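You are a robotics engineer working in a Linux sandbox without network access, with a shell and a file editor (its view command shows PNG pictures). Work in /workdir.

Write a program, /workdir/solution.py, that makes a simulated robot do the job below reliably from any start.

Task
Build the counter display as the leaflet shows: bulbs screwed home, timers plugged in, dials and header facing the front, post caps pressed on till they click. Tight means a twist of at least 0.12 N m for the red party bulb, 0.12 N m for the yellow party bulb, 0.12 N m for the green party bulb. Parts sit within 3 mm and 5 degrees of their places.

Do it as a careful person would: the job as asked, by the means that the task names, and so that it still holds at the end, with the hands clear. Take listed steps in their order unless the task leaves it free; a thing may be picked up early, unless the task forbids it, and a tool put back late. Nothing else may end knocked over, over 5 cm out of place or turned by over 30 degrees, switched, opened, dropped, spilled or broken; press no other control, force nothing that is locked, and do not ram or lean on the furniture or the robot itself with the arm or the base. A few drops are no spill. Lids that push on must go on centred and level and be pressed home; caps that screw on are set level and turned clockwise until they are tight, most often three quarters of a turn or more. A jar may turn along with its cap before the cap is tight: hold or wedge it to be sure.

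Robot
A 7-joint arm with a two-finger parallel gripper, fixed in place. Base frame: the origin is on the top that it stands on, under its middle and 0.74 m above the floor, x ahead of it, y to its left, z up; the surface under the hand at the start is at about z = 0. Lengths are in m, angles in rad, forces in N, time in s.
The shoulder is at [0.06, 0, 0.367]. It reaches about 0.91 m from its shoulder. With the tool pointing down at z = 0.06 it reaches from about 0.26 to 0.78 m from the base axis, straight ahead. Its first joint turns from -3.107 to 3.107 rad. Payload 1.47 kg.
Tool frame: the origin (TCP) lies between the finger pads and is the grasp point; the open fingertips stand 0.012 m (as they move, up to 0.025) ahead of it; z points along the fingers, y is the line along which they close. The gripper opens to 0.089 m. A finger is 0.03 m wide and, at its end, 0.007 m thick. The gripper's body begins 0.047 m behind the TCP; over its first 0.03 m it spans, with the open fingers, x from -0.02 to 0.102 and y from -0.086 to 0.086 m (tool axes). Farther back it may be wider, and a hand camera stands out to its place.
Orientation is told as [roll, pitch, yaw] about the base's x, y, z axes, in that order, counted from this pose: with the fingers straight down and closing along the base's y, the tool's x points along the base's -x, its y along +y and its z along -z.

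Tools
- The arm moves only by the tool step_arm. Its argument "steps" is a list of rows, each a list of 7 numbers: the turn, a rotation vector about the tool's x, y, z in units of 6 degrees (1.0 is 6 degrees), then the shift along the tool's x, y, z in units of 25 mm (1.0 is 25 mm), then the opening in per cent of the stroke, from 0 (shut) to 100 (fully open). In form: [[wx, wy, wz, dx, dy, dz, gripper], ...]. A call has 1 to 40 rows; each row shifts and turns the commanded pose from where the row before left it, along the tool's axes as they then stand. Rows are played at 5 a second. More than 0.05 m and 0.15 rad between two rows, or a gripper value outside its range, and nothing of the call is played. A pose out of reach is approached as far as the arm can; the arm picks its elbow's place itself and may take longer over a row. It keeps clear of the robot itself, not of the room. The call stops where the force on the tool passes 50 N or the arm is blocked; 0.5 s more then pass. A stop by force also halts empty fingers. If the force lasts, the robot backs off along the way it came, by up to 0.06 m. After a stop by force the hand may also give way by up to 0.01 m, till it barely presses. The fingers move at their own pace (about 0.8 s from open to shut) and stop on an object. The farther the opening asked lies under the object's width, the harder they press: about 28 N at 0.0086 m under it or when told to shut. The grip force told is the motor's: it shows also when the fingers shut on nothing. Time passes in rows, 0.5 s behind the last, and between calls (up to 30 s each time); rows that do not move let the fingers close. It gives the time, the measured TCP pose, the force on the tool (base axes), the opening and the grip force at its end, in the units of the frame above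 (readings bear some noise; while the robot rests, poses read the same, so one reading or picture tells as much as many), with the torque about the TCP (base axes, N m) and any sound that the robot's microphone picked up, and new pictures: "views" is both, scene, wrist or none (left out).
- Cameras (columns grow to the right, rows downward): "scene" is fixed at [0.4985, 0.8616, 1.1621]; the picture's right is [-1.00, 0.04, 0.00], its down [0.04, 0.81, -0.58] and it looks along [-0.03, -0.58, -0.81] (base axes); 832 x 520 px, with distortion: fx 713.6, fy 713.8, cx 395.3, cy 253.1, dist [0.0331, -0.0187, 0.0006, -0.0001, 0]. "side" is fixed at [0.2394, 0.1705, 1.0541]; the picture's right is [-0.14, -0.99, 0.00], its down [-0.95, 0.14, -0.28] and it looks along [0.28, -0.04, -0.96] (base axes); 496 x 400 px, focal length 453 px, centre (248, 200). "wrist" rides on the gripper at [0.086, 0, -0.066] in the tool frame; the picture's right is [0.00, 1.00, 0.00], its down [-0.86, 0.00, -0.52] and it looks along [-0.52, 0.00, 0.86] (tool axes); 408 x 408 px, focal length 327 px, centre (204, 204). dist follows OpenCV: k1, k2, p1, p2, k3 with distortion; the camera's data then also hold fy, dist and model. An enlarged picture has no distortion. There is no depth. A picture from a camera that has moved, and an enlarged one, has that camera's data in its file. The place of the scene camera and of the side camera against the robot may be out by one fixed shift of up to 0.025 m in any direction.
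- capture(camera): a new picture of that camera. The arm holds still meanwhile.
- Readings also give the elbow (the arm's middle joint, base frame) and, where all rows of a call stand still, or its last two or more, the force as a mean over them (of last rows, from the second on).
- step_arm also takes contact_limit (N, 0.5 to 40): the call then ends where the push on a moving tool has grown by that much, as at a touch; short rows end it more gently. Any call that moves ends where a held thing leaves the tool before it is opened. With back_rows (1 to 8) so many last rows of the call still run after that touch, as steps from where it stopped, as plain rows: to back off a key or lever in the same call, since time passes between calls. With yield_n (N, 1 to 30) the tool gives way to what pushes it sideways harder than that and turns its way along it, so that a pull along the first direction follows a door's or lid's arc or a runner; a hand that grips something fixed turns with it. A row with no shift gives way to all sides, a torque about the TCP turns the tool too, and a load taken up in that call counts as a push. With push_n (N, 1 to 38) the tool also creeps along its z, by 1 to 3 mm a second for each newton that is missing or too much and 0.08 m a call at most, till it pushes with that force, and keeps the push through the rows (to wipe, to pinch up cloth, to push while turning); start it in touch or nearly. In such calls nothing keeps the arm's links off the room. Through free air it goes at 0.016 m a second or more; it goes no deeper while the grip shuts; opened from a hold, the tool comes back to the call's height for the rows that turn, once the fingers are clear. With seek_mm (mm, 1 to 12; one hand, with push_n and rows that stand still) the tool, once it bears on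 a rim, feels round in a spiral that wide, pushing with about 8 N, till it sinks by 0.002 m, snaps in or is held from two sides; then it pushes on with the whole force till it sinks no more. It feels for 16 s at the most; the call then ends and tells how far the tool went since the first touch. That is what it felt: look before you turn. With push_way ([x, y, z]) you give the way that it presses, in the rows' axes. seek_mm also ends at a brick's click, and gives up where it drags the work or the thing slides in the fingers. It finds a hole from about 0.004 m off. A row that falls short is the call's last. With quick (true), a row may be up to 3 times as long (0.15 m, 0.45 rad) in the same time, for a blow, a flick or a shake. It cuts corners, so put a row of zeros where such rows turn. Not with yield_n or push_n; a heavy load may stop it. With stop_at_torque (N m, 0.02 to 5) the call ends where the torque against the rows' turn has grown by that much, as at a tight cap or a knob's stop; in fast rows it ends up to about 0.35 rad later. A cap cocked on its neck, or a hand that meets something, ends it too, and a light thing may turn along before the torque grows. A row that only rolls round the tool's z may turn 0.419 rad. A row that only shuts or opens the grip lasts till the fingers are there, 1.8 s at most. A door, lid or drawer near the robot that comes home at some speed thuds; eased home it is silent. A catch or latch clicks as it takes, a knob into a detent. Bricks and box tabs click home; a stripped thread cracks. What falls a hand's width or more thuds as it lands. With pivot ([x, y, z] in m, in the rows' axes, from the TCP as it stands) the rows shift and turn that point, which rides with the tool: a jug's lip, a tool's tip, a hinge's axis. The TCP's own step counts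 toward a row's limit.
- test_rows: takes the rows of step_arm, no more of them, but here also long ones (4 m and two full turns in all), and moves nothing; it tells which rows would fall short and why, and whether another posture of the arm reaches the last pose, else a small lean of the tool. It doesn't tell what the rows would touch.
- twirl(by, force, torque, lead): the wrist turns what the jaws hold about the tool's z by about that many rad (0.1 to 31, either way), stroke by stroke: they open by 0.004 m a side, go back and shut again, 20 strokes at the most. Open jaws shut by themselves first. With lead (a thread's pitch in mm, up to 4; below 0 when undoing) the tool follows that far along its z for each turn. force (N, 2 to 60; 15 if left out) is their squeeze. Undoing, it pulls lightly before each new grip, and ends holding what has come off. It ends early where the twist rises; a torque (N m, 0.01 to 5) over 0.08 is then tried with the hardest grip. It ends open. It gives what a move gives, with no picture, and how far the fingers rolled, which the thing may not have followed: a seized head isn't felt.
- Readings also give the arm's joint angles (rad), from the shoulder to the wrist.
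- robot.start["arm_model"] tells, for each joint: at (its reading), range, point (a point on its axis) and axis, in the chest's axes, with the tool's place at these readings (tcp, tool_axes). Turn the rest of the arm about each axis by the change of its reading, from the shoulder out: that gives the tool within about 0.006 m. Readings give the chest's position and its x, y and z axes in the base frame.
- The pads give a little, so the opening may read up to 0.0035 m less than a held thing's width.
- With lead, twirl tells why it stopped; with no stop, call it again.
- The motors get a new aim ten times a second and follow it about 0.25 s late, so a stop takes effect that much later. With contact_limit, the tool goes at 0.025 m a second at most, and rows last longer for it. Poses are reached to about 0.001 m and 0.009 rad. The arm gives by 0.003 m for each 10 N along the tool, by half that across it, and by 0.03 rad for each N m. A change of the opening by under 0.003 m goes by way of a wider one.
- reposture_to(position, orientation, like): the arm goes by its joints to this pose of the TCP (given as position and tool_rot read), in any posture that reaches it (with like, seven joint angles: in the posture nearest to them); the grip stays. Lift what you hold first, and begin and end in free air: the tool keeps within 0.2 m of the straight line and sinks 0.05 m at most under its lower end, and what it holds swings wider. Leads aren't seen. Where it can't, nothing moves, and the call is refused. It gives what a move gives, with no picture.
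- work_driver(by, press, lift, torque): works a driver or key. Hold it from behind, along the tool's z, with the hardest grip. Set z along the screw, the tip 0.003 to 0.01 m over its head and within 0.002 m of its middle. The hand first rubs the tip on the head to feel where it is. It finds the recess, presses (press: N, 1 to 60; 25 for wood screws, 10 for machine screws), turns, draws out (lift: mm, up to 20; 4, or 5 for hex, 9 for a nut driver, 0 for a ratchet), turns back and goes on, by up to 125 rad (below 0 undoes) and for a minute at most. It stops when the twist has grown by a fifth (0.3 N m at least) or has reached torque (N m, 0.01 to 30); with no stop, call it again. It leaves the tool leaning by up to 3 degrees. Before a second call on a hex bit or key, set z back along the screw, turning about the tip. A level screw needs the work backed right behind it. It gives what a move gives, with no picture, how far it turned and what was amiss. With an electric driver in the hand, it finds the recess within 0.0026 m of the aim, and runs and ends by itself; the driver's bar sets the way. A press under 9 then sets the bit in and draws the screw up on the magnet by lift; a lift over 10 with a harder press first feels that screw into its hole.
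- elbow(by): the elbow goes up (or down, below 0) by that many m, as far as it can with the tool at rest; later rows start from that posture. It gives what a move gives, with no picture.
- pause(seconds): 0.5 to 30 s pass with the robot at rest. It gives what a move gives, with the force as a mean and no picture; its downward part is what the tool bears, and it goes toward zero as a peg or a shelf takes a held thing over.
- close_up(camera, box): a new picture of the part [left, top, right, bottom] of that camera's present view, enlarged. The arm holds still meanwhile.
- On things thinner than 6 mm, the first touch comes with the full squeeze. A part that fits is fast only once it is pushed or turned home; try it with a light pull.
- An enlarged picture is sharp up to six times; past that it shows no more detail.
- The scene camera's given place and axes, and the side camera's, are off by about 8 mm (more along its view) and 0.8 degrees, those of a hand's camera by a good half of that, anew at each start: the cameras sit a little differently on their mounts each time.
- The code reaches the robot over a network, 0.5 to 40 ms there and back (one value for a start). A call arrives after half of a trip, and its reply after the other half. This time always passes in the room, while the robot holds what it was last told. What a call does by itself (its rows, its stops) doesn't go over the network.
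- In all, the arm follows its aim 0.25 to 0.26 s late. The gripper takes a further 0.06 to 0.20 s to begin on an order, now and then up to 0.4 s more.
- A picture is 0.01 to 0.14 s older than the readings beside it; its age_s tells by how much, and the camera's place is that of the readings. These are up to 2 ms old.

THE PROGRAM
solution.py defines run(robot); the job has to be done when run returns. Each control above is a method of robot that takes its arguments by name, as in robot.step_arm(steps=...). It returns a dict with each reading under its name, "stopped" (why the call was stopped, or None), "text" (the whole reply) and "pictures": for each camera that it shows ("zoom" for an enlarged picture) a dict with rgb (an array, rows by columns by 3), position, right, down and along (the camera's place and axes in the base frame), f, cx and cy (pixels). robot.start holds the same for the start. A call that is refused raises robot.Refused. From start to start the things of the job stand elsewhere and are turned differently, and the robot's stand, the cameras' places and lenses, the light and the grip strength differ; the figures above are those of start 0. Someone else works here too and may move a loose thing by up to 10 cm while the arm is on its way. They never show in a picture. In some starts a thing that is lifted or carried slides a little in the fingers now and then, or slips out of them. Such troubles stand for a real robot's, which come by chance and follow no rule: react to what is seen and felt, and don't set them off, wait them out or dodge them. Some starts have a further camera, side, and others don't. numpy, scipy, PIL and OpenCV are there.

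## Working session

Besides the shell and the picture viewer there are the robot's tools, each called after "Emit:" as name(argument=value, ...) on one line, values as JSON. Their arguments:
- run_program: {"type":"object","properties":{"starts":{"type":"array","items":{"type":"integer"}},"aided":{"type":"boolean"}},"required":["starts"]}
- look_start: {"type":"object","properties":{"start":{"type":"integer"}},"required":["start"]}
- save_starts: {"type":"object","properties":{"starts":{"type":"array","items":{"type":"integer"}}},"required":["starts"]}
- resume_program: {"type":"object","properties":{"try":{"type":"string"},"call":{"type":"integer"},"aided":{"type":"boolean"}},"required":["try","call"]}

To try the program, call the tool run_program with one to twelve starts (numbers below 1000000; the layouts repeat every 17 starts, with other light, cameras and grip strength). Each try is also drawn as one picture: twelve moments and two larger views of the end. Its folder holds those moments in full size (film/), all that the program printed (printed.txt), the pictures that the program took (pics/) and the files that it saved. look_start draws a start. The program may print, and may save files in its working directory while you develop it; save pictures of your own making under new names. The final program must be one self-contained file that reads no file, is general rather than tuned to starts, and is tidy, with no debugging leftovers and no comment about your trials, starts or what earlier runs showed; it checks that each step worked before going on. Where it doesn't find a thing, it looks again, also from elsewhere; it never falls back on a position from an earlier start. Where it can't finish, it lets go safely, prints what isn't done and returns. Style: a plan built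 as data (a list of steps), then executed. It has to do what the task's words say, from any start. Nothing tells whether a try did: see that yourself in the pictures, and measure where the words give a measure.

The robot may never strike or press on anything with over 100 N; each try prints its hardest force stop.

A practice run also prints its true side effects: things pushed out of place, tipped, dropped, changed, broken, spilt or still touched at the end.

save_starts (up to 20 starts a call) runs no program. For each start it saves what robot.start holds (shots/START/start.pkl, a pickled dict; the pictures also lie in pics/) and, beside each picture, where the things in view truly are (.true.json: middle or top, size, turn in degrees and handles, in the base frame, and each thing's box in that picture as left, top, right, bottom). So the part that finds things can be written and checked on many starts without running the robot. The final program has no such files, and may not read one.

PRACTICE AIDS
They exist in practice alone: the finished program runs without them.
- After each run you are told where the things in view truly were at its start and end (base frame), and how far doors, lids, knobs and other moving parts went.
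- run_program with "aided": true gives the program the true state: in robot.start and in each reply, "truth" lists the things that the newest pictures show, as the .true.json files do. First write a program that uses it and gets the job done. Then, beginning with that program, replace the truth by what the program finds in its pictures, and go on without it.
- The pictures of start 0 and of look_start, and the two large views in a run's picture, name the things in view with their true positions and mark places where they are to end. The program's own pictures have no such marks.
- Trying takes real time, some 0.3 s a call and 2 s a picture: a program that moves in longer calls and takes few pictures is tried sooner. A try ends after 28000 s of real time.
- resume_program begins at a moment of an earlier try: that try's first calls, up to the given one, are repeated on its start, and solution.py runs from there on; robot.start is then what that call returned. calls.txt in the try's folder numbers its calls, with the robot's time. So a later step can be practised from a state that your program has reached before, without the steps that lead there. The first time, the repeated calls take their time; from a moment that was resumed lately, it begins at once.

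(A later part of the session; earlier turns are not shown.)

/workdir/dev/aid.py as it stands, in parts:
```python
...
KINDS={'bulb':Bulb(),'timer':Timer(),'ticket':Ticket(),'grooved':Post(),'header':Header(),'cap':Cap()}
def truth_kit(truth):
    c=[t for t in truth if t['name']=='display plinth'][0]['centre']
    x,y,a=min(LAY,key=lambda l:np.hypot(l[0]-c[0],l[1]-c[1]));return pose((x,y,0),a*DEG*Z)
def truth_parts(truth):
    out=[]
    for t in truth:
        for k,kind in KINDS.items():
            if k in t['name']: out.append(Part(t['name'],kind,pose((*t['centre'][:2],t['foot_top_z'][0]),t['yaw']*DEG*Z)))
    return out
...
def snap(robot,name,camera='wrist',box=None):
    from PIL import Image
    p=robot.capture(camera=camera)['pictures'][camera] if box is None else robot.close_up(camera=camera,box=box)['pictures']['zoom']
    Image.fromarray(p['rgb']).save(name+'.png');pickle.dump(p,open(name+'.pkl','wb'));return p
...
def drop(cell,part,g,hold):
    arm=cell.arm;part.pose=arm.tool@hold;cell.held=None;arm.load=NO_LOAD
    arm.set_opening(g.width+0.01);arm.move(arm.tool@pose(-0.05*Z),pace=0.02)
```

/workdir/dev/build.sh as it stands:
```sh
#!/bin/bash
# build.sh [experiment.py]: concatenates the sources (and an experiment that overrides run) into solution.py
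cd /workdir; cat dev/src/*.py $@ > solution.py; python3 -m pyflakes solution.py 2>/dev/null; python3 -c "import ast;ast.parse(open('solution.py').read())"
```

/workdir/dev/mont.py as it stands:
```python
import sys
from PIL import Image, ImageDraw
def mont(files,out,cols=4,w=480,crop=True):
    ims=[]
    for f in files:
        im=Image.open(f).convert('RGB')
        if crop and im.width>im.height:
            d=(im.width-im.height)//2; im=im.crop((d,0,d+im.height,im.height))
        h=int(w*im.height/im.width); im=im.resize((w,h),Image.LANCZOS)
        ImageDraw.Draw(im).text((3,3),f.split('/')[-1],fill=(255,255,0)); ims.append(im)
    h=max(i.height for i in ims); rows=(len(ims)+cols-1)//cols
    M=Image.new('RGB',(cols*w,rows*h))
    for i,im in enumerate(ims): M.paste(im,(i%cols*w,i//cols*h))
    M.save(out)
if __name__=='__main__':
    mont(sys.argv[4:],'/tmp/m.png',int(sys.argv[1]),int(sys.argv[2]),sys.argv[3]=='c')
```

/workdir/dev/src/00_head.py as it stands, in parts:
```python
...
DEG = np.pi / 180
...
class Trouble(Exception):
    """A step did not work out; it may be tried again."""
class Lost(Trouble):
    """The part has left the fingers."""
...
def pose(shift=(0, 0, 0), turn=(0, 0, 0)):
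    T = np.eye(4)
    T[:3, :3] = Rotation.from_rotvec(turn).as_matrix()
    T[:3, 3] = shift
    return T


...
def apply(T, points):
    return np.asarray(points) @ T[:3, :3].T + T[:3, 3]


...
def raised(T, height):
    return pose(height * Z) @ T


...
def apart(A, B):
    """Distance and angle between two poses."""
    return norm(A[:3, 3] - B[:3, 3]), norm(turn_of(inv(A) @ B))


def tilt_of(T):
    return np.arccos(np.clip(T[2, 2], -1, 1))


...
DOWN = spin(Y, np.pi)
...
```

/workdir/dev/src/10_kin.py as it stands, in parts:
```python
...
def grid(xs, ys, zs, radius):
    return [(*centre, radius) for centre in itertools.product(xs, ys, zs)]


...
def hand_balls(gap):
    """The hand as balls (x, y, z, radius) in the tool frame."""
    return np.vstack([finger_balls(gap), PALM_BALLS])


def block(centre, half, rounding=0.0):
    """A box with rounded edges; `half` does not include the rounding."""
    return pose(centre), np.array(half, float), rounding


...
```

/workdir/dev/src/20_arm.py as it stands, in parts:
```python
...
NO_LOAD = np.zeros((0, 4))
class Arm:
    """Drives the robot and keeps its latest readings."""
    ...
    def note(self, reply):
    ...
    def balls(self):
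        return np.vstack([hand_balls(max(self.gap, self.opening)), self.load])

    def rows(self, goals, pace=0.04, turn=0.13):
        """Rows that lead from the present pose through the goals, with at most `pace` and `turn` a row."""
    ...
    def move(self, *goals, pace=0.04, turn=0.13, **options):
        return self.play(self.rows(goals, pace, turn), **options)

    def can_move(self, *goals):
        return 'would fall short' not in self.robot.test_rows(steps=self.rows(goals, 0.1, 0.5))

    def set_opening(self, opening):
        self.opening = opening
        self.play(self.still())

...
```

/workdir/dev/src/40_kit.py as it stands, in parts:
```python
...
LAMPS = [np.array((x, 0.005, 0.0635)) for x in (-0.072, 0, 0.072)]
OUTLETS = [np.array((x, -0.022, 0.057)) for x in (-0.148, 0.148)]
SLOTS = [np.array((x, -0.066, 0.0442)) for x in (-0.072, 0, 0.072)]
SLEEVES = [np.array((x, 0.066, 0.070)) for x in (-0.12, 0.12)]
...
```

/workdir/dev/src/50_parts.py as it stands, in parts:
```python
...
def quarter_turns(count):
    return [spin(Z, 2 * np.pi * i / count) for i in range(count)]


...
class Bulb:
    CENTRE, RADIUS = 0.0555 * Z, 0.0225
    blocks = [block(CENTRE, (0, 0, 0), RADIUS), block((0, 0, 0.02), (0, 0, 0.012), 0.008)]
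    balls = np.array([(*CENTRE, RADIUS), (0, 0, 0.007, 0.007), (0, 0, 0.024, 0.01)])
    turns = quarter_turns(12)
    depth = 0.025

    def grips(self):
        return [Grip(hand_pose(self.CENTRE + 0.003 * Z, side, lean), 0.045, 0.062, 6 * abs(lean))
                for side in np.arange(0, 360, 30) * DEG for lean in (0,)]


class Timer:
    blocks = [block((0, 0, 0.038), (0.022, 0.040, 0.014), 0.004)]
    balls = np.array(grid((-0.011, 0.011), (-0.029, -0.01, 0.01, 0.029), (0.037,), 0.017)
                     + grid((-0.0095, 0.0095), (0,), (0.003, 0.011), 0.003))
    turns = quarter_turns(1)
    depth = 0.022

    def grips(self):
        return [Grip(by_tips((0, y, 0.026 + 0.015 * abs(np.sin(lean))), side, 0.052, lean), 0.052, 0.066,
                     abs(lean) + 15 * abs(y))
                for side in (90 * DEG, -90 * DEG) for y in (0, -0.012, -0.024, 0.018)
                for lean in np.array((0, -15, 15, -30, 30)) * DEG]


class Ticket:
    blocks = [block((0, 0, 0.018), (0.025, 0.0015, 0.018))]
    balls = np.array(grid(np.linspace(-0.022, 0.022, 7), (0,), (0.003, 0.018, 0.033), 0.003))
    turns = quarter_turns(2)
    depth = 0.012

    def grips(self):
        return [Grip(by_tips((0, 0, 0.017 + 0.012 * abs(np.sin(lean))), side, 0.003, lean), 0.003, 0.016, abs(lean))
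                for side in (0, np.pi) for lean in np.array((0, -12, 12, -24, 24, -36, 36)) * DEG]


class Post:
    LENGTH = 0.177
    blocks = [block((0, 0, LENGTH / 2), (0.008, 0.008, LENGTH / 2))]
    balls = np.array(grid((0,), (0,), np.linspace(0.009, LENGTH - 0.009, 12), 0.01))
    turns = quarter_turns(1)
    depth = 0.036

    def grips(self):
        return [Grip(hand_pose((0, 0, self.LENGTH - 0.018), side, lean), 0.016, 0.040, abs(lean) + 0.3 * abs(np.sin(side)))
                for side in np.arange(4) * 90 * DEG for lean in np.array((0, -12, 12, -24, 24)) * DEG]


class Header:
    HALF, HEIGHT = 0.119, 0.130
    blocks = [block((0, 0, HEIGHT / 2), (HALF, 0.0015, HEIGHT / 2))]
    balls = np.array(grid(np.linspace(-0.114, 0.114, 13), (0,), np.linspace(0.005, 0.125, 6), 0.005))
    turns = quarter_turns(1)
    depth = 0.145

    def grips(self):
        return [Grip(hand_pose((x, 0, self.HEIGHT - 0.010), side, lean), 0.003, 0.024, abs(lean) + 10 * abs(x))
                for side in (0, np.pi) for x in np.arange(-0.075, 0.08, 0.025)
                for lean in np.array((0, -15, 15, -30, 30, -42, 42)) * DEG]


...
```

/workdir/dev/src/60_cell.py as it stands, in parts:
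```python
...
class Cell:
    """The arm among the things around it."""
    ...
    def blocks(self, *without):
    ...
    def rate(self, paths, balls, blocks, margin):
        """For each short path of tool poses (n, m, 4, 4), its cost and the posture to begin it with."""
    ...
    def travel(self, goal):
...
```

Emit:
run_program(starts=[4], aided=true)

```text
start 4: the program ran to its end; ended at 159 s after 178 calls; force stops 0; side effects: none; picture: runs/009_start4/film.png
truly, at the start (base frame, m): grooved post middle [0.286, 0.445, 0.098], turned -90.0 degrees; grooved post middle [0.386, 0.445, 0.098], turned -90.0 degrees; header board middle [0.346, 0.515, 0.074], turned 0.0 degrees; red price ticket middle [0.371, 0.365, 0.027], turned -90.0 degrees; yellow price ticket middle [0.441, 0.365, 0.027], turned -90.0 degrees; green price ticket middle [0.301, 0.365, 0.027], turned -90.0 degrees; post cap middle [0.218, 0.443, 0.018], turned 75.0 degrees; post cap middle [0.22, 0.342, 0.018], turned -111.0 degrees; red party bulb middle [0.416, -0.125, 0.048], turned -90.0 degrees; yellow party bulb middle [0.236, -0.125, 0.048], turned -90.0 degrees; green party bulb middle [0.326, -0.125, 0.048], turned -90.0 degrees; dial timer middle [0.271, -0.24, 0.04], turned -90.0 degrees; dial timer middle [0.39, -0.213, 0.036], turned 171.0 degrees; display leaflet middle [0.597, 0.118, 0.133], turned -90.0 degrees; display plinth middle [0.256, 0.12, 0.04], turned -90.0 degrees; display kit board middle [0.326, 0.12, 0.019], turned -90.0 degrees
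truly, at the end (base frame, m): grooved post middle [0.322, 0.24, 0.124], turned -90.0 degrees; grooved post middle [0.322, 0.0, 0.124], turned 90.0 degrees; header board middle [0.321, 0.121, 0.135], turned -90.0 degrees; red price ticket middle [0.19, 0.193, 0.053], turned 90.0 degrees; yellow price ticket middle [0.441, 0.365, 0.027], turned -90.0 degrees; green price ticket middle [0.301, 0.365, 0.027], turned -90.0 degrees; post cap middle [0.322, 0.24, 0.212], turned 0.0 degrees; post cap middle [0.22, 0.342, 0.018], turned -111.0 degrees; red party bulb middle [0.416, -0.125, 0.048], turned -90.0 degrees; yellow party bulb middle [0.236, -0.125, 0.048], turned -90.0 degrees; green party bulb middle [0.326, -0.125, 0.048], turned -90.0 degrees; dial timer middle [0.234, 0.269, 0.071], turned -90.0 degrees; dial timer middle [0.39, -0.212, 0.036], turned 171.0 degrees; display plinth middle [0.256, 0.12, 0.04], turned -90.0 degrees; display kit board middle [0.326, 0.12, 0.019], turned -90.0 degrees; display leaflet middle [0.597, 0.118, 0.133], turned -90.0 degrees
 by as much as was aske | 
     foot [119.03  65.45  35.45] [ 0.05 -0.17  0.55]
left tcp [118.7  64.1 243.8] F [-0.2  0.5 -0.1] M [-0.01  0.    0.  ] gap 0.0264 stop  | 
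   truth  grooved post [-120.   66.  124.] yaw 0 tilt 0 [0.035, 0.212]
   truth  grooved post [120.  66. 124.] yaw -180 tilt 0 [0.035, 0.212]
choose header board cost 0.18 0.12 0.06 feasible 88 82 q [1.06 0.53 0.   1.69 0.   0.92 1.06] [ 0.43 -0.66  0.    2.51 -0.    1.3   2.  ]
gripped tcp [-396.    88.6  128.5] F [-0.2 -0.7  0.2] M [-0.16 -0.02  0.09] gap 0.0028 stop  | 
lifted tcp [-397.3   88.5  178.5] F [ 0.2 -1.  -0.9] M [ 0.   -0.01 -0.01] gap 0.0028 stop  | 
   hover err [-0.15  0.81  0.16]
down4 tcp [ -2.6  65.8 189.2] F [-0.3  0.   0.2] M [-0.06 -0.02 -0.03] gap 0.0028 stop stopped in row 11: the force on the tool changed by as much as was ask | 
     foot [-0.53 65.19 69.96] [ 0.12 -0.1   0.31]
down8 tcp [ -2.5  65.9 189.2] F [ 0.8 -1.1 -0.7] M [-0.01 -0.04 -0.07] gap 0.0028 stop stopped in row 3: the force on the tool changed by as much as was aske | 
     foot [-1.   65.15 69.99] [ 0.85 -0.3   0.16]
left tcp [ -2.7  64.8 240.3] F [0.  0.6 0.2] M [0.04 0.   0.01] gap 0.0127 stop  | 
   truth  header board [ -1.  65. 135.] yaw 0 tilt 0 [0.07, 0.2]
choose post cap cost 0.69 0.65 0.04 feasible 76 20 q [ 1.23  0.39  0.    2.24 -0.    0.5   1.49] [ 0.74 -0.32  0.    2.53 -0.    0.93  2.31]
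gripped tcp [-322.4  -37.8   37.9] F [0.1 0.1 0. ] M [-0.01  0.02  0.02] gap 0.0228 stop  | 
lifted tcp [-325.1  -37.9   88.6] F [-0.2 -0.2  0.3] M [-0.02  0.   -0.02] gap 0.0228 stop  | 
   hover err [-0.45  0.04 -0.45]
down4 tcp [-121.3   66.3  231.7] F [-0.4 -0.7 -0.2] M [-0.01  0.03  0.  ] gap 0.0228 stop stopped in row 7: the force on the tool changed by as much as was aske | heard: snap
     foot [-121.11   66.72  203.27] [-0.45 -0.25 -0.88]
down8 tcp [-121.7   66.2  231.7] F [-1.1 -0.8  0.2] M [-0.07  0.06 -0.04] gap 0.0228 stop stopped in row 3: the force on the tool changed by as much as was aske | 
     foot [-121.28   66.36  203.04] [-0.08 -0.15  0.24]
down12 tcp [-121.2   66.8  231.6] F [0.1 0.2 1. ] M [-0.05  0.   -0.02] gap 0.0228 stop stopped in row 4: the force on the tool changed by as much as was aske | 
     foot [-120.19   66.17  203.13] [0.2  0.06 0.28]
left tcp [-120.6   66.7  281.6] F [0.3 0.4 0.8] M [-0.02  0.02 -0.01] gap 0.0328 stop  | 
   truth  post cap [-120.   66.  212.] yaw 90 tilt 0 [0.203, 0.221]
   truth  post cap [-222.  -36.   18.] yaw -21 tilt 0 [0.009, 0.027]
```

```bash
cd /workdir/runs/009_start4 && cut -c1-210 printed.txt | head -48; cd /workdir; R=runs/009_start4; python3 dev/mont.py 5 340 c $R/timer_{held,side,hover,seated,done}.png $R/ticket_{held,hover,seated,done}.png $R/post0_{held,hover,seated}.png $R/post1_{hover,done}.png $R/header_{held,hover,seated}.png $R/cap_{held,hover,done}.png
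```

```text
choose dial timer cost 0.33 0.16 0.16 feasible 40 40 q [-0.85 -0.05  0.    2.79 -0.    0.4  -0.85] [ 1.   -0.08  0.    2.79 -0.    0.43  1.  ]
gripped tcp [360.4  15.2  60.2] F [-0.  -0.1  0.2] M [ 0.02 -0.02  0.01] gap 0.052 stop  | 
lifted tcp [359.7  14.7 110.5] F [ 0.   0.1 -1.5] M [ 0.01  0.02 -0.03] gap 0.052 stop  | 
   hover err [-0.3  -0.29  0.47]
down4 tcp [-148.7  -22.4   97.4] F [ 1.   1.8 -6.3] M [ 0.1  -0.05 -0.04] gap 0.052 stop stopped in row 6: the force on the tool changed by as much as was aske | 
     foot [-148.04  -21.95   49.44] [ 1.03  1.41 -5.79]
down8 tcp [-149.1  -22.1   91.7] F [ 0.1  0.1 -3.1] M [ 0.02 -0.03 -0.07] gap 0.052 stop stopped in row 5: the force on the tool changed by as much as was aske | 
     foot [-148.63  -21.96   43.65] [ 1.82  0.86 -4.49]
down12 tcp [-148.9  -22.3   90.9] F [ 0.7  3.3 -4.4] M [ 0.11 -0.04 -0.11] gap 0.052 stop stopped in row 3: the force on the tool changed by as much as was aske | 
     foot [-148.62  -22.21   42.86] [ 0.66  3.05 -3.73]
left tcp [-146.7  -22.3  141.7] F [ 0.4 -0.5 -0.1] M [ 0.03  0.   -0.03] gap 0.0624 stop  | 
   truth  dial timer [-149.  -22.   71.] yaw 0 tilt 0 [0.043, 0.099]
   truth  dial timer [333. 134.  36.] yaw -99 tilt 23 [-0.009, 0.08]
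choose red price ticket cost 0.48 0.09 0.18 feasible 12 12 q [0.78 0.31 0.04 2.39 0.42 0.32 2.01] [ 0.98 -0.16  0.07  2.91 -0.17  0.58 -0.37]
gripped tcp [-238.1  114.3   52.4] F [ 0.3 -0.2 -0. ] M [-0.02  0.03  0.01] gap 0.0028 stop  | 
lifted tcp [-239.6  114.2  102.5] F [-1.   0.1 -0.5] M [0.04 0.   0.  ] gap 0.0028 stop  | 
   hover err [-0.22  0.08 -0.02]
down3 tcp [-79.1 -66.4  78.1] F [ 0.1 -0.9  0.9] M [-0.03  0.    0.02] gap 0.0028 stop stopped in row 6: the force on the tool changed by as much as was aske | 
     foot [-71.53 -66.16  34.83] [ 0.14 -0.18  0.7 ]
down5 tcp [-79.1 -66.4  78.1] F [-0.7 -0.9  0.5] M [-0.02  0.04  0.02] gap 0.0028 stop stopped in row 2: the force on the tool changed by as much as was aske | 
     foot [-71.52 -66.18  34.85] [-0.15  0.09  0.62]
left tcp [-91.1 -66.6 127.2] F [ 0.2 -0.7  0.2] M [-0.03 -0.01 -0.01] gap 0.0128 stop  | 
   truth  red price ticket [-73. -66.  53.] yaw -180 tilt 0 [0.035, 0.071]
choose grooved post cost 0.11 0.06 0.05 feasible 19 20 q [ 1.1   0.2   0.    2.06  0.    0.88 -0.47] [ 0.74 -0.3   0.    2.55 -0.    0.89 -0.83]
gripped tcp [-325.3   30.3  166.6] F [ 0.1 -0.1 -0.2] M [ 0.02  0.   -0.03] gap 0.0159 stop  | 
lifted tcp [-324.9   29.1  217. ] F [ 0.3  0.  -0.1] M [ 0.02 -0.01 -0.01] gap 0.0159 stop  | 
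   hover err [-2.26  0.43  0.82]
down4 tcp [-121.    65.8  192.7] F [ 0.6  0.3 -0.5] M [ 0.01 -0.03 -0.01] gap 0.0159 stop stopped in row 16: the force on the tool changed by as much as was ask | 
     foot [-120.38   65.78   35.2 ] [ 0.2  -0.16  0.11]
down8 tcp [-121.4   65.6  192.6] F [ 1.2  0.3 -0.6] M [ 0.03 -0.07 -0.04] gap 0.0159 stop stopped in row 3: the force on the tool changed by as much as was aske | 
     foot [-120.69   65.52   35.34] [ 1.24  0.28 -0.22]
left tcp [-120.5   64.5  243.2] F [-1.  -0.1 -0.3] M [ 0.03 -0.01  0.02] gap 0.0265 stop  | 
   truth  grooved post [-120.   66.  124.] yaw 0 tilt 0 [0.035, 0.212]
   truth  grooved post [-325.  130.   98.] yaw 0 tilt 0 [0.009, 0.186]
choose grooved post cost 0.36 0.06 0.31 feasible 20 18 q [ 0.94  0.36  0.    1.84  0.    0.95 -0.63] [-0.   -0.68  0.    2.83  0.    1.    1.57]
gripped tcp [-325.9  129.9  167. ] F [ 0.1 -0.1  0. ] M [ 0.   -0.02  0.  ] gap 0.016 stop  | 
lifted tcp [-325.8  129.1  218.9] F [-0.4 -0.2 -0.1] M [-0.03  0.04  0.01] gap 0.016 stop  | 
   hover err [-1.07 -0.27 -0.19]
down4 tcp [119.4  66.  193.1] F [-0.5 -0.2  0.7] M [-0.07 -0.08 -0.01] gap 0.016 stop stopped in row 15: the force on the tool changed by as much as was ask | 
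     foot [119.03  65.47  35.34] [ 1.31 -0.66 -0.08]
down8 tcp [119.4  66.  193.1] F [ 0.8 -0.7  0.3] M [-0.06 -0.05 -0.03] gap 0.016 stop stopped in row 3: the force on the tool changed by as much as was aske | 
     foot [119.03  65.45  35.45] [ 0.05 -0.17  0.55]
left tcp [118.7  64.1 243.8] F [-0.2  0.5 -0.1] M [-0.01  0.    0.  ] gap 0.0264 stop  | 
   truth  grooved post [-120.   66.  124.] yaw 0 tilt 0 [0.035, 0.212]
   truth  grooved post [120.  66. 124.] yaw -180 tilt 0 [0.035, 0.212]
choose header board cost 0.18 0.12 0.06 feasible 88 82 q [1.06 0.53 0.   1.69 0.   0.92 1.06] [ 0.43 -0.66  0.    2.51 -0.    1.3   2.  ]
gripped tcp [-396.    88.6  128.5] F [-0.2 -0.7  0.2] M [-0.16 -0.02  0.09] gap 0.0028 stop  | 
lifted tcp [-397.3   88.5  178.5] F [ 0.2 -1.  -0.9] M [ 0.   -0.01 -0.01] gap 0.0028 stop  | 
```

View /tmp/m.png

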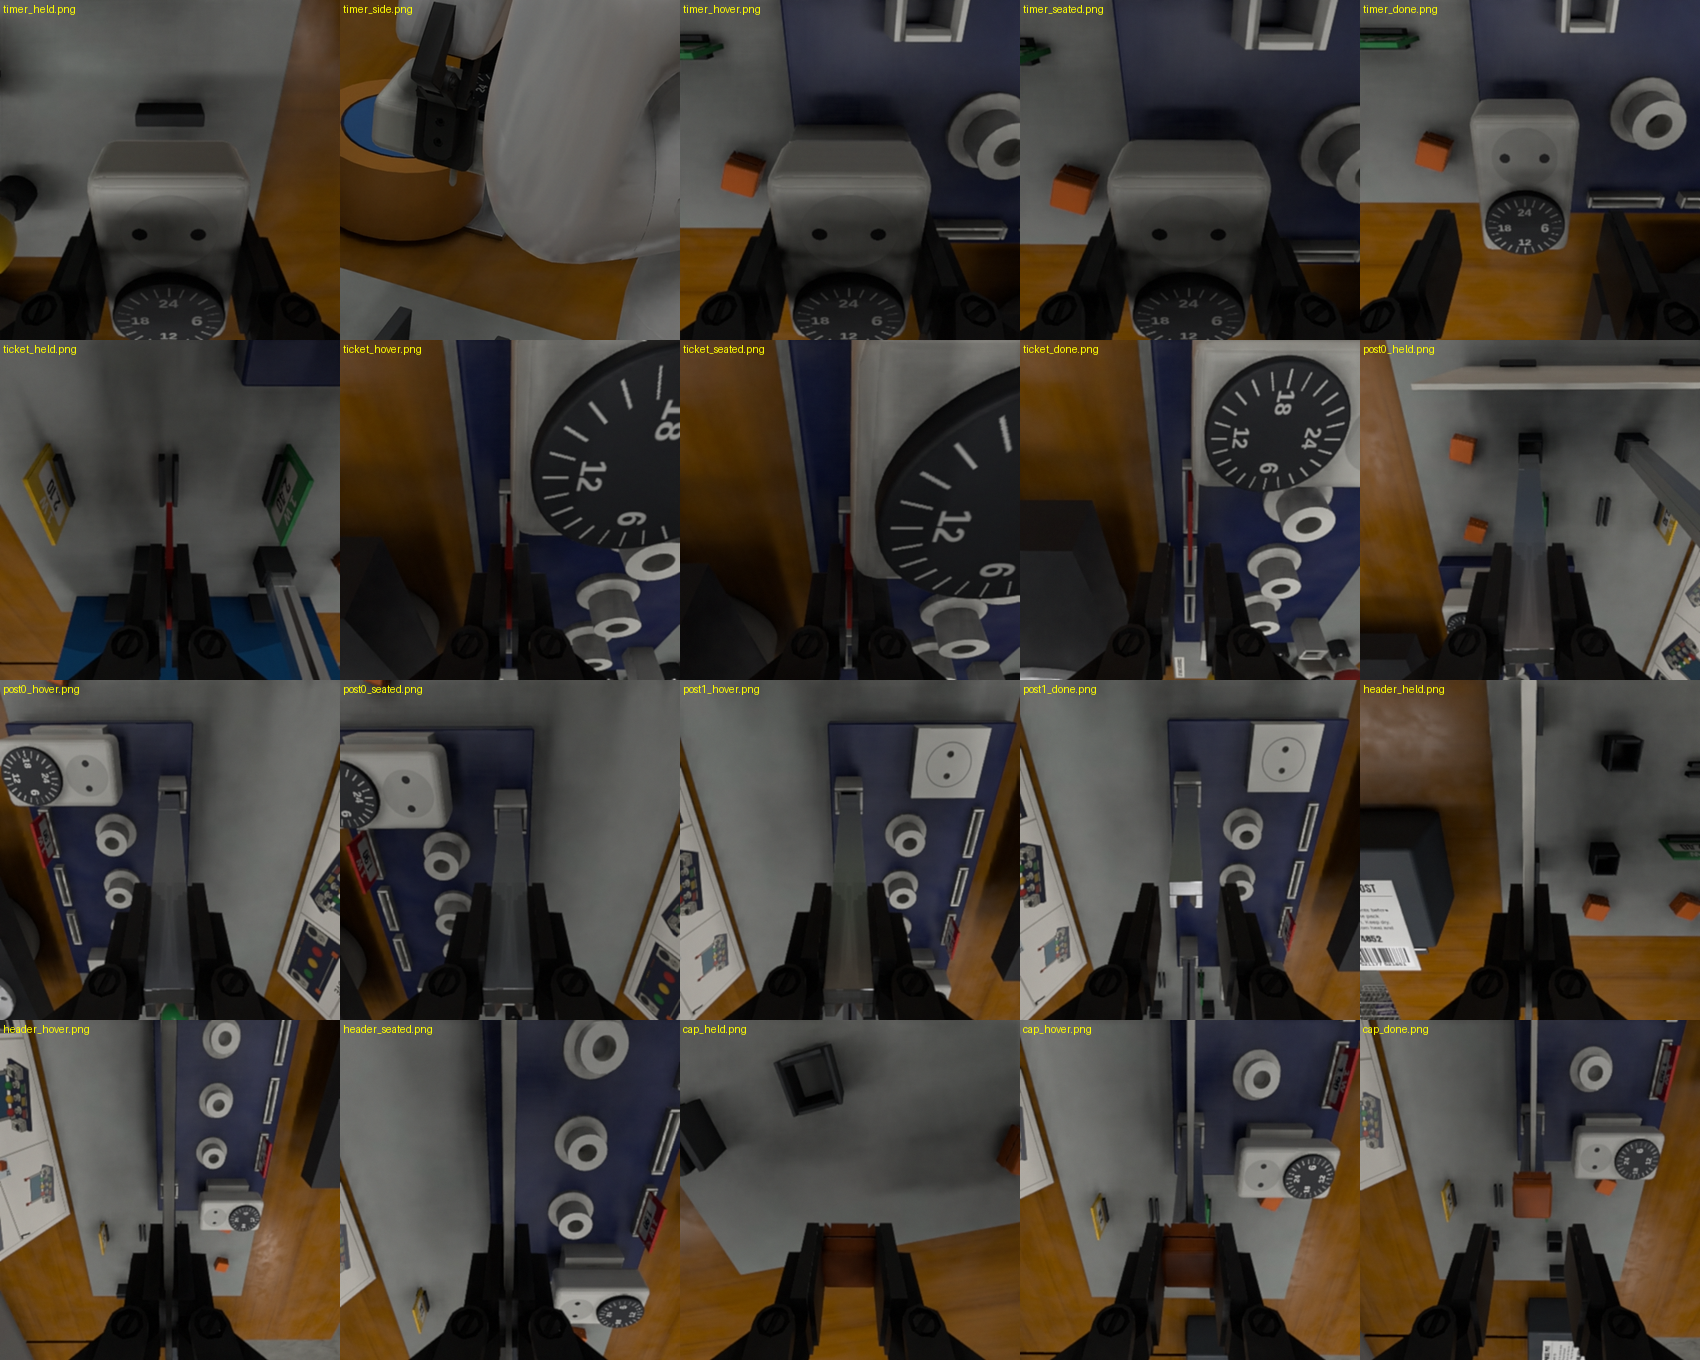

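```bash
cd /workdir && python3 - <<'E'
import re
p='dev/src/50_parts.py';s=open(p).read()
s=s.replace("""block((0, 0, 0.038), (0.022, 0.040, 0.014), 0.004)]""","""block((0, 0, 0.035), (0.022, 0.040, 0.017), 0.004)]""")
s=s.replace("(0.037,), 0.017)","(0.034,), 0.019)").replace("grid((-0.011, 0.011), (-0.029, -0.01, 0.01, 0.029)","grid((-0.009, 0.009), (-0.027, -0.009, 0.009, 0.027)")
s=s.replace("depth = 0.022","depth = 0.014").replace("turns = quarter_turns(2)\n    depth = 0.012","turns = quarter_turns(1)\n    depth = 0.009").replace("depth = 0.025","depth = 0.0205").replace("depth = 0.036","depth = 0.035").replace("depth = 0.145","depth = 0.142").replace("depth = 0.012","depth = 0.009")
s=s.replace("0.026 + 0.015 *","0.020 + 0.015 *")
open(p,'w').write(s)
p='dev/src/20_arm.py';s=open(p).read()
s=s.replace("""    def set_opening(""","""    def can_reach(self, goal):
        text = self.robot.test_rows(steps=self.rows([goal], 4, 4))['text']
        return 'every row is in reach' in text or 'another posture of the arm reaches' in text

    def set_opening(""")
open(p,'w').write(s)
E
cat >> dev/aid.py <<'E'
class Spy:
    """Logs what truly happens."""
    def __init__(self,robot):
        self._r=robot;self.start=robot.start;self.Refused=robot.Refused;self.n=0;self.things=[dict(t) for t in robot.start.get('truth',[])];self.tool=None;self.gap=0.09;self.rel=None;self.K=None;self.time=0
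        if self.things: self.K=truth_kit(self.things)
    def __getattr__(self,name):
        f=getattr(self._r,name)
        def call(**kw):
            self.n+=1
            try: r=f(**kw)
            except self.Refused as e: print('  ~refused',self.n,name,str(e)[:200]);raise
            self.watch(name,r);return r
        return call
    def watch(self,name,r):
        self.time=r.get('time',self.time)
        if r.get('heard'): print('  ~heard',self.n,name,r['heard'])
        if r.get('stopped') and 'as much as was asked' not in r['stopped']: print('  ~stopped',self.n,name,r['stopped'][:150])
        if 'position' not in r or 'truth' not in r: return
        tool=pose(r['position'], Rotation.from_euler('xyz', r['tool_rot']).as_rotvec()) @ DOWN
        holding=r['grasp_force']>5 and r['finger_gap']>0.001 and name!='twirl'
        used=set()
        for t in r['truth']:
            same=[(norm(np.subtract(o['centre'],t['centre'])),i) for i,o in enumerate(self.things) if o['name']==t['name'] and i not in used]
            if not same: self.things.append(dict(t));continue
            if holding and self.rel is not None and self.things[self.rel[0]]['name']==t['name'] and norm(apply(inv(tool),t['centre'])-self.rel[1])<0.03: i=self.rel[0]
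            else: i=min(same)[1]
            used.add(i);o=self.things[i];d=norm(np.subtract(o['centre'],t['centre']));rel=apply(inv(tool),t['centre'])
            if holding and self.rel is None and abs(rel[1])<0.008 and norm(rel)<0.11 and any(k in t['name'] for k in KINDS): self.rel=(i,rel)
            if holding and self.rel is not None and self.rel[0]==i:
                if norm(rel-self.rel[1])>0.0022: print('  ~slide',self.n,name,t['name'],(1000*(rel-self.rel[1])).round(1),'tilt',t['tilt']);self.rel=(i,rel)
            elif (d>0.0025 or abs(t['tilt']-o['tilt'])>2) and name!='twirl': print('  ~moved',self.n,name,'t=%.0f'%self.time,t['name'],(1000*apply(inv(self.K),o['centre'])).round(),'->',(1000*apply(inv(self.K),t['centre'])).round(),'yaw',o['yaw'],t['yaw'],'tilt',t['tilt'],'tcp',(1000*apply(inv(self.K),tool[:3,3])).round())
            self.things[i]=dict(t)
        if not holding: self.rel=None
E
cat > dev/e4.py <<'E'
def choose(cell,part,goal,lift=0.03):
    kind=part.kind;grips=kind.grips();arm=cell.arm
    opts=[(g,S) for g in grips for S in kind.turns]
    picks=np.array([[part.pose@S@g.tool@pose(-0.06*Z),part.pose@S@g.tool] for g,S in opts])
    pc,pq=cell.rate(picks,hand_balls(grips[0].opening),cell.blocks(part),0.0)
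    puts=np.array([[raised(goal@g.tool,kind.depth+lift),goal@g.tool] for g in grips])
    qc,qq=cell.rate(puts,hand_balls(grips[0].width+0.01),cell.blocks(part),0.0)
    n=len(kind.turns);rej=0
    while True:
        tot=pc+np.repeat(qc+[g.cost for g in grips],n);i=tot.argmin()
        if not np.isfinite(tot[i]): raise Trouble(f'no grip {np.isfinite(pc).sum()} {np.isfinite(qc).sum()} {rej}')
        if not arm.can_reach(picks[i][1]): pc[i]=np.inf;rej+=1
        elif not arm.can_reach(puts[i//n][1]): qc[i//n]=np.inf;rej+=100
        else: break
    print('choose',part.name,'cost',tot[i].round(2),pc[i].round(2),qc[i//n].round(2),'feas',np.isfinite(pc).sum(),np.isfinite(qc).sum(),'rej',rej,'lean',round(tilt_of(opts[i][0].tool@DOWN)/DEG),'q',pq[i].round(1),qq[i//n].round(1))
    return opts[i][0],picks[i],pq[i],puts[i//n],qq[i//n]
def say(*a): pass
def hover(cell,target,hold):
    arm=cell.arm
    for _ in range(2):
        arm.move(target@inv(hold),pace=0.01)
def run(robot):
    robot=Spy(robot)
    arm=Arm(robot);cell=Cell(arm);K=cell.kit=robot.K;cell.parts=truth_parts(robot.start['truth'])
    things=[t for t in robot.things if any(k in t['name'] for k in KINDS)];index={id(p):[i for i,o in enumerate(robot.things) if o is t][0] for p,t in zip(cell.parts,things)}
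    def refresh(part):
        t=robot.things[index[id(part)]];part.pose=truth_parts([t])[0].pose;return t
    def find(word): return sorted([p for p in cell.parts if word in p.name and not p.fitted],key=lambda p:apply(inv(K),p.pose[:3,3])[1])[0]
    top=0.212
    plan=[(c+' party',LAMPS[i],0) for i,c in enumerate(('red','yellow','green'))]+[('timer',o,0) for o in OUTLETS]+[(c+' price',SLOTS[i],0) for i,c in enumerate(('red','yellow','green'))]+[('grooved',SLEEVES[0],0),('grooved',SLEEVES[1],np.pi),('header',np.array([0,.066,top]),0)]+[('cap',np.array([x,.066,top]),0) for x in(-.12,.12)]
    for word,mouth,yaw in plan:
      for attempt in range(2):
        part=find(word);kind=part.kind;goal=K@pose(mouth-kind.depth*Z,yaw*Z)
        try:
            if refresh(part)['tilt']>5: print('skip tilted',part.name);break
            g,pick,pq,put,qq=choose(cell,part,goal)
            arm.set_opening(g.opening);cell.travel(pq);old=part.pose;refresh(part)
            if apart(old,part.pose)[0]>0.003: print('moved, again');continue
            if not arm.can_move(pick[1]): print('  CANNOT descend',arm.q)
            if not arm.move(pick[1],pace=0.015,contact_limit=10): print('  HIT on approach');arm.move(arm.tool@pose(-0.06*Z));continue
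            arm.set_opening(0.0)
            hold=inv(arm.tool)@pick[1]@inv(g.tool);hold[1,3]=0
            cell.held=part;arm.load=np.c_[apply(hold,part.kind.balls[:,:3]),part.kind.balls[:,3]]
            arm.move(raised(arm.tool,0.05),pace=0.01)
            if arm.gap<0.001: raise Lost('lift')
            cell.travel(qq)
            if arm.gap<0.001: raise Lost('carry')
            if np.abs(arm.q-qq).max()>0.3: print('  other posture',arm.q)
            target=raised(goal,kind.depth+0.004)
            if not arm.can_move(goal@inv(hold)): print('  CANNOT insert',arm.q)
            hover(cell,target,hold)
            arm.move(raised(arm.tool,-kind.depth-0.014),pace=0.003,contact_limit={'timer':20,'cap':10}.get(word,5))
            if arm.gap<0.001: raise Lost('insert')
            miss=(arm.tool@hold)[2,3]-goal[2,3]
            if isinstance(kind,Bulb) and miss<0.012:
                t0=robot.time;arm.note(robot.twirl(by=25,force=15,torque=0.2,lead=2.8));print('  twirl',round(robot.time-t0),arm.text.split('fingers rolled')[-1].replace('\n',' ')[:60],arm.q.round(1))
            drop(cell,part,g,hold);t=refresh(part)
            print('  put',part.name,'miss %.1f'%(1000*miss),'true err',(1000*(part.pose[:3,3]-goal[:3,3])).round(1),'tilt',t['tilt']);break
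        except Trouble as e:
            print('  TROUBLE',part.name,repr(e));cell.held=None;arm.load=NO_LOAD;arm.set_opening(0.07);snap(robot,'trouble%d'%robot.n,'scene');arm.move(raised(arm.tool,0.05))
      part.fitted=True
    print('\n'*3,'.'*3000)
E
sed -i "s/    print('\\\\n'\*3,'.'\*3000)//" dev/e4.py; tail -2 dev/e4.py; bash dev/build.sh dev/aid.py dev/e4.py
```

```text
      part.fitted=True
```

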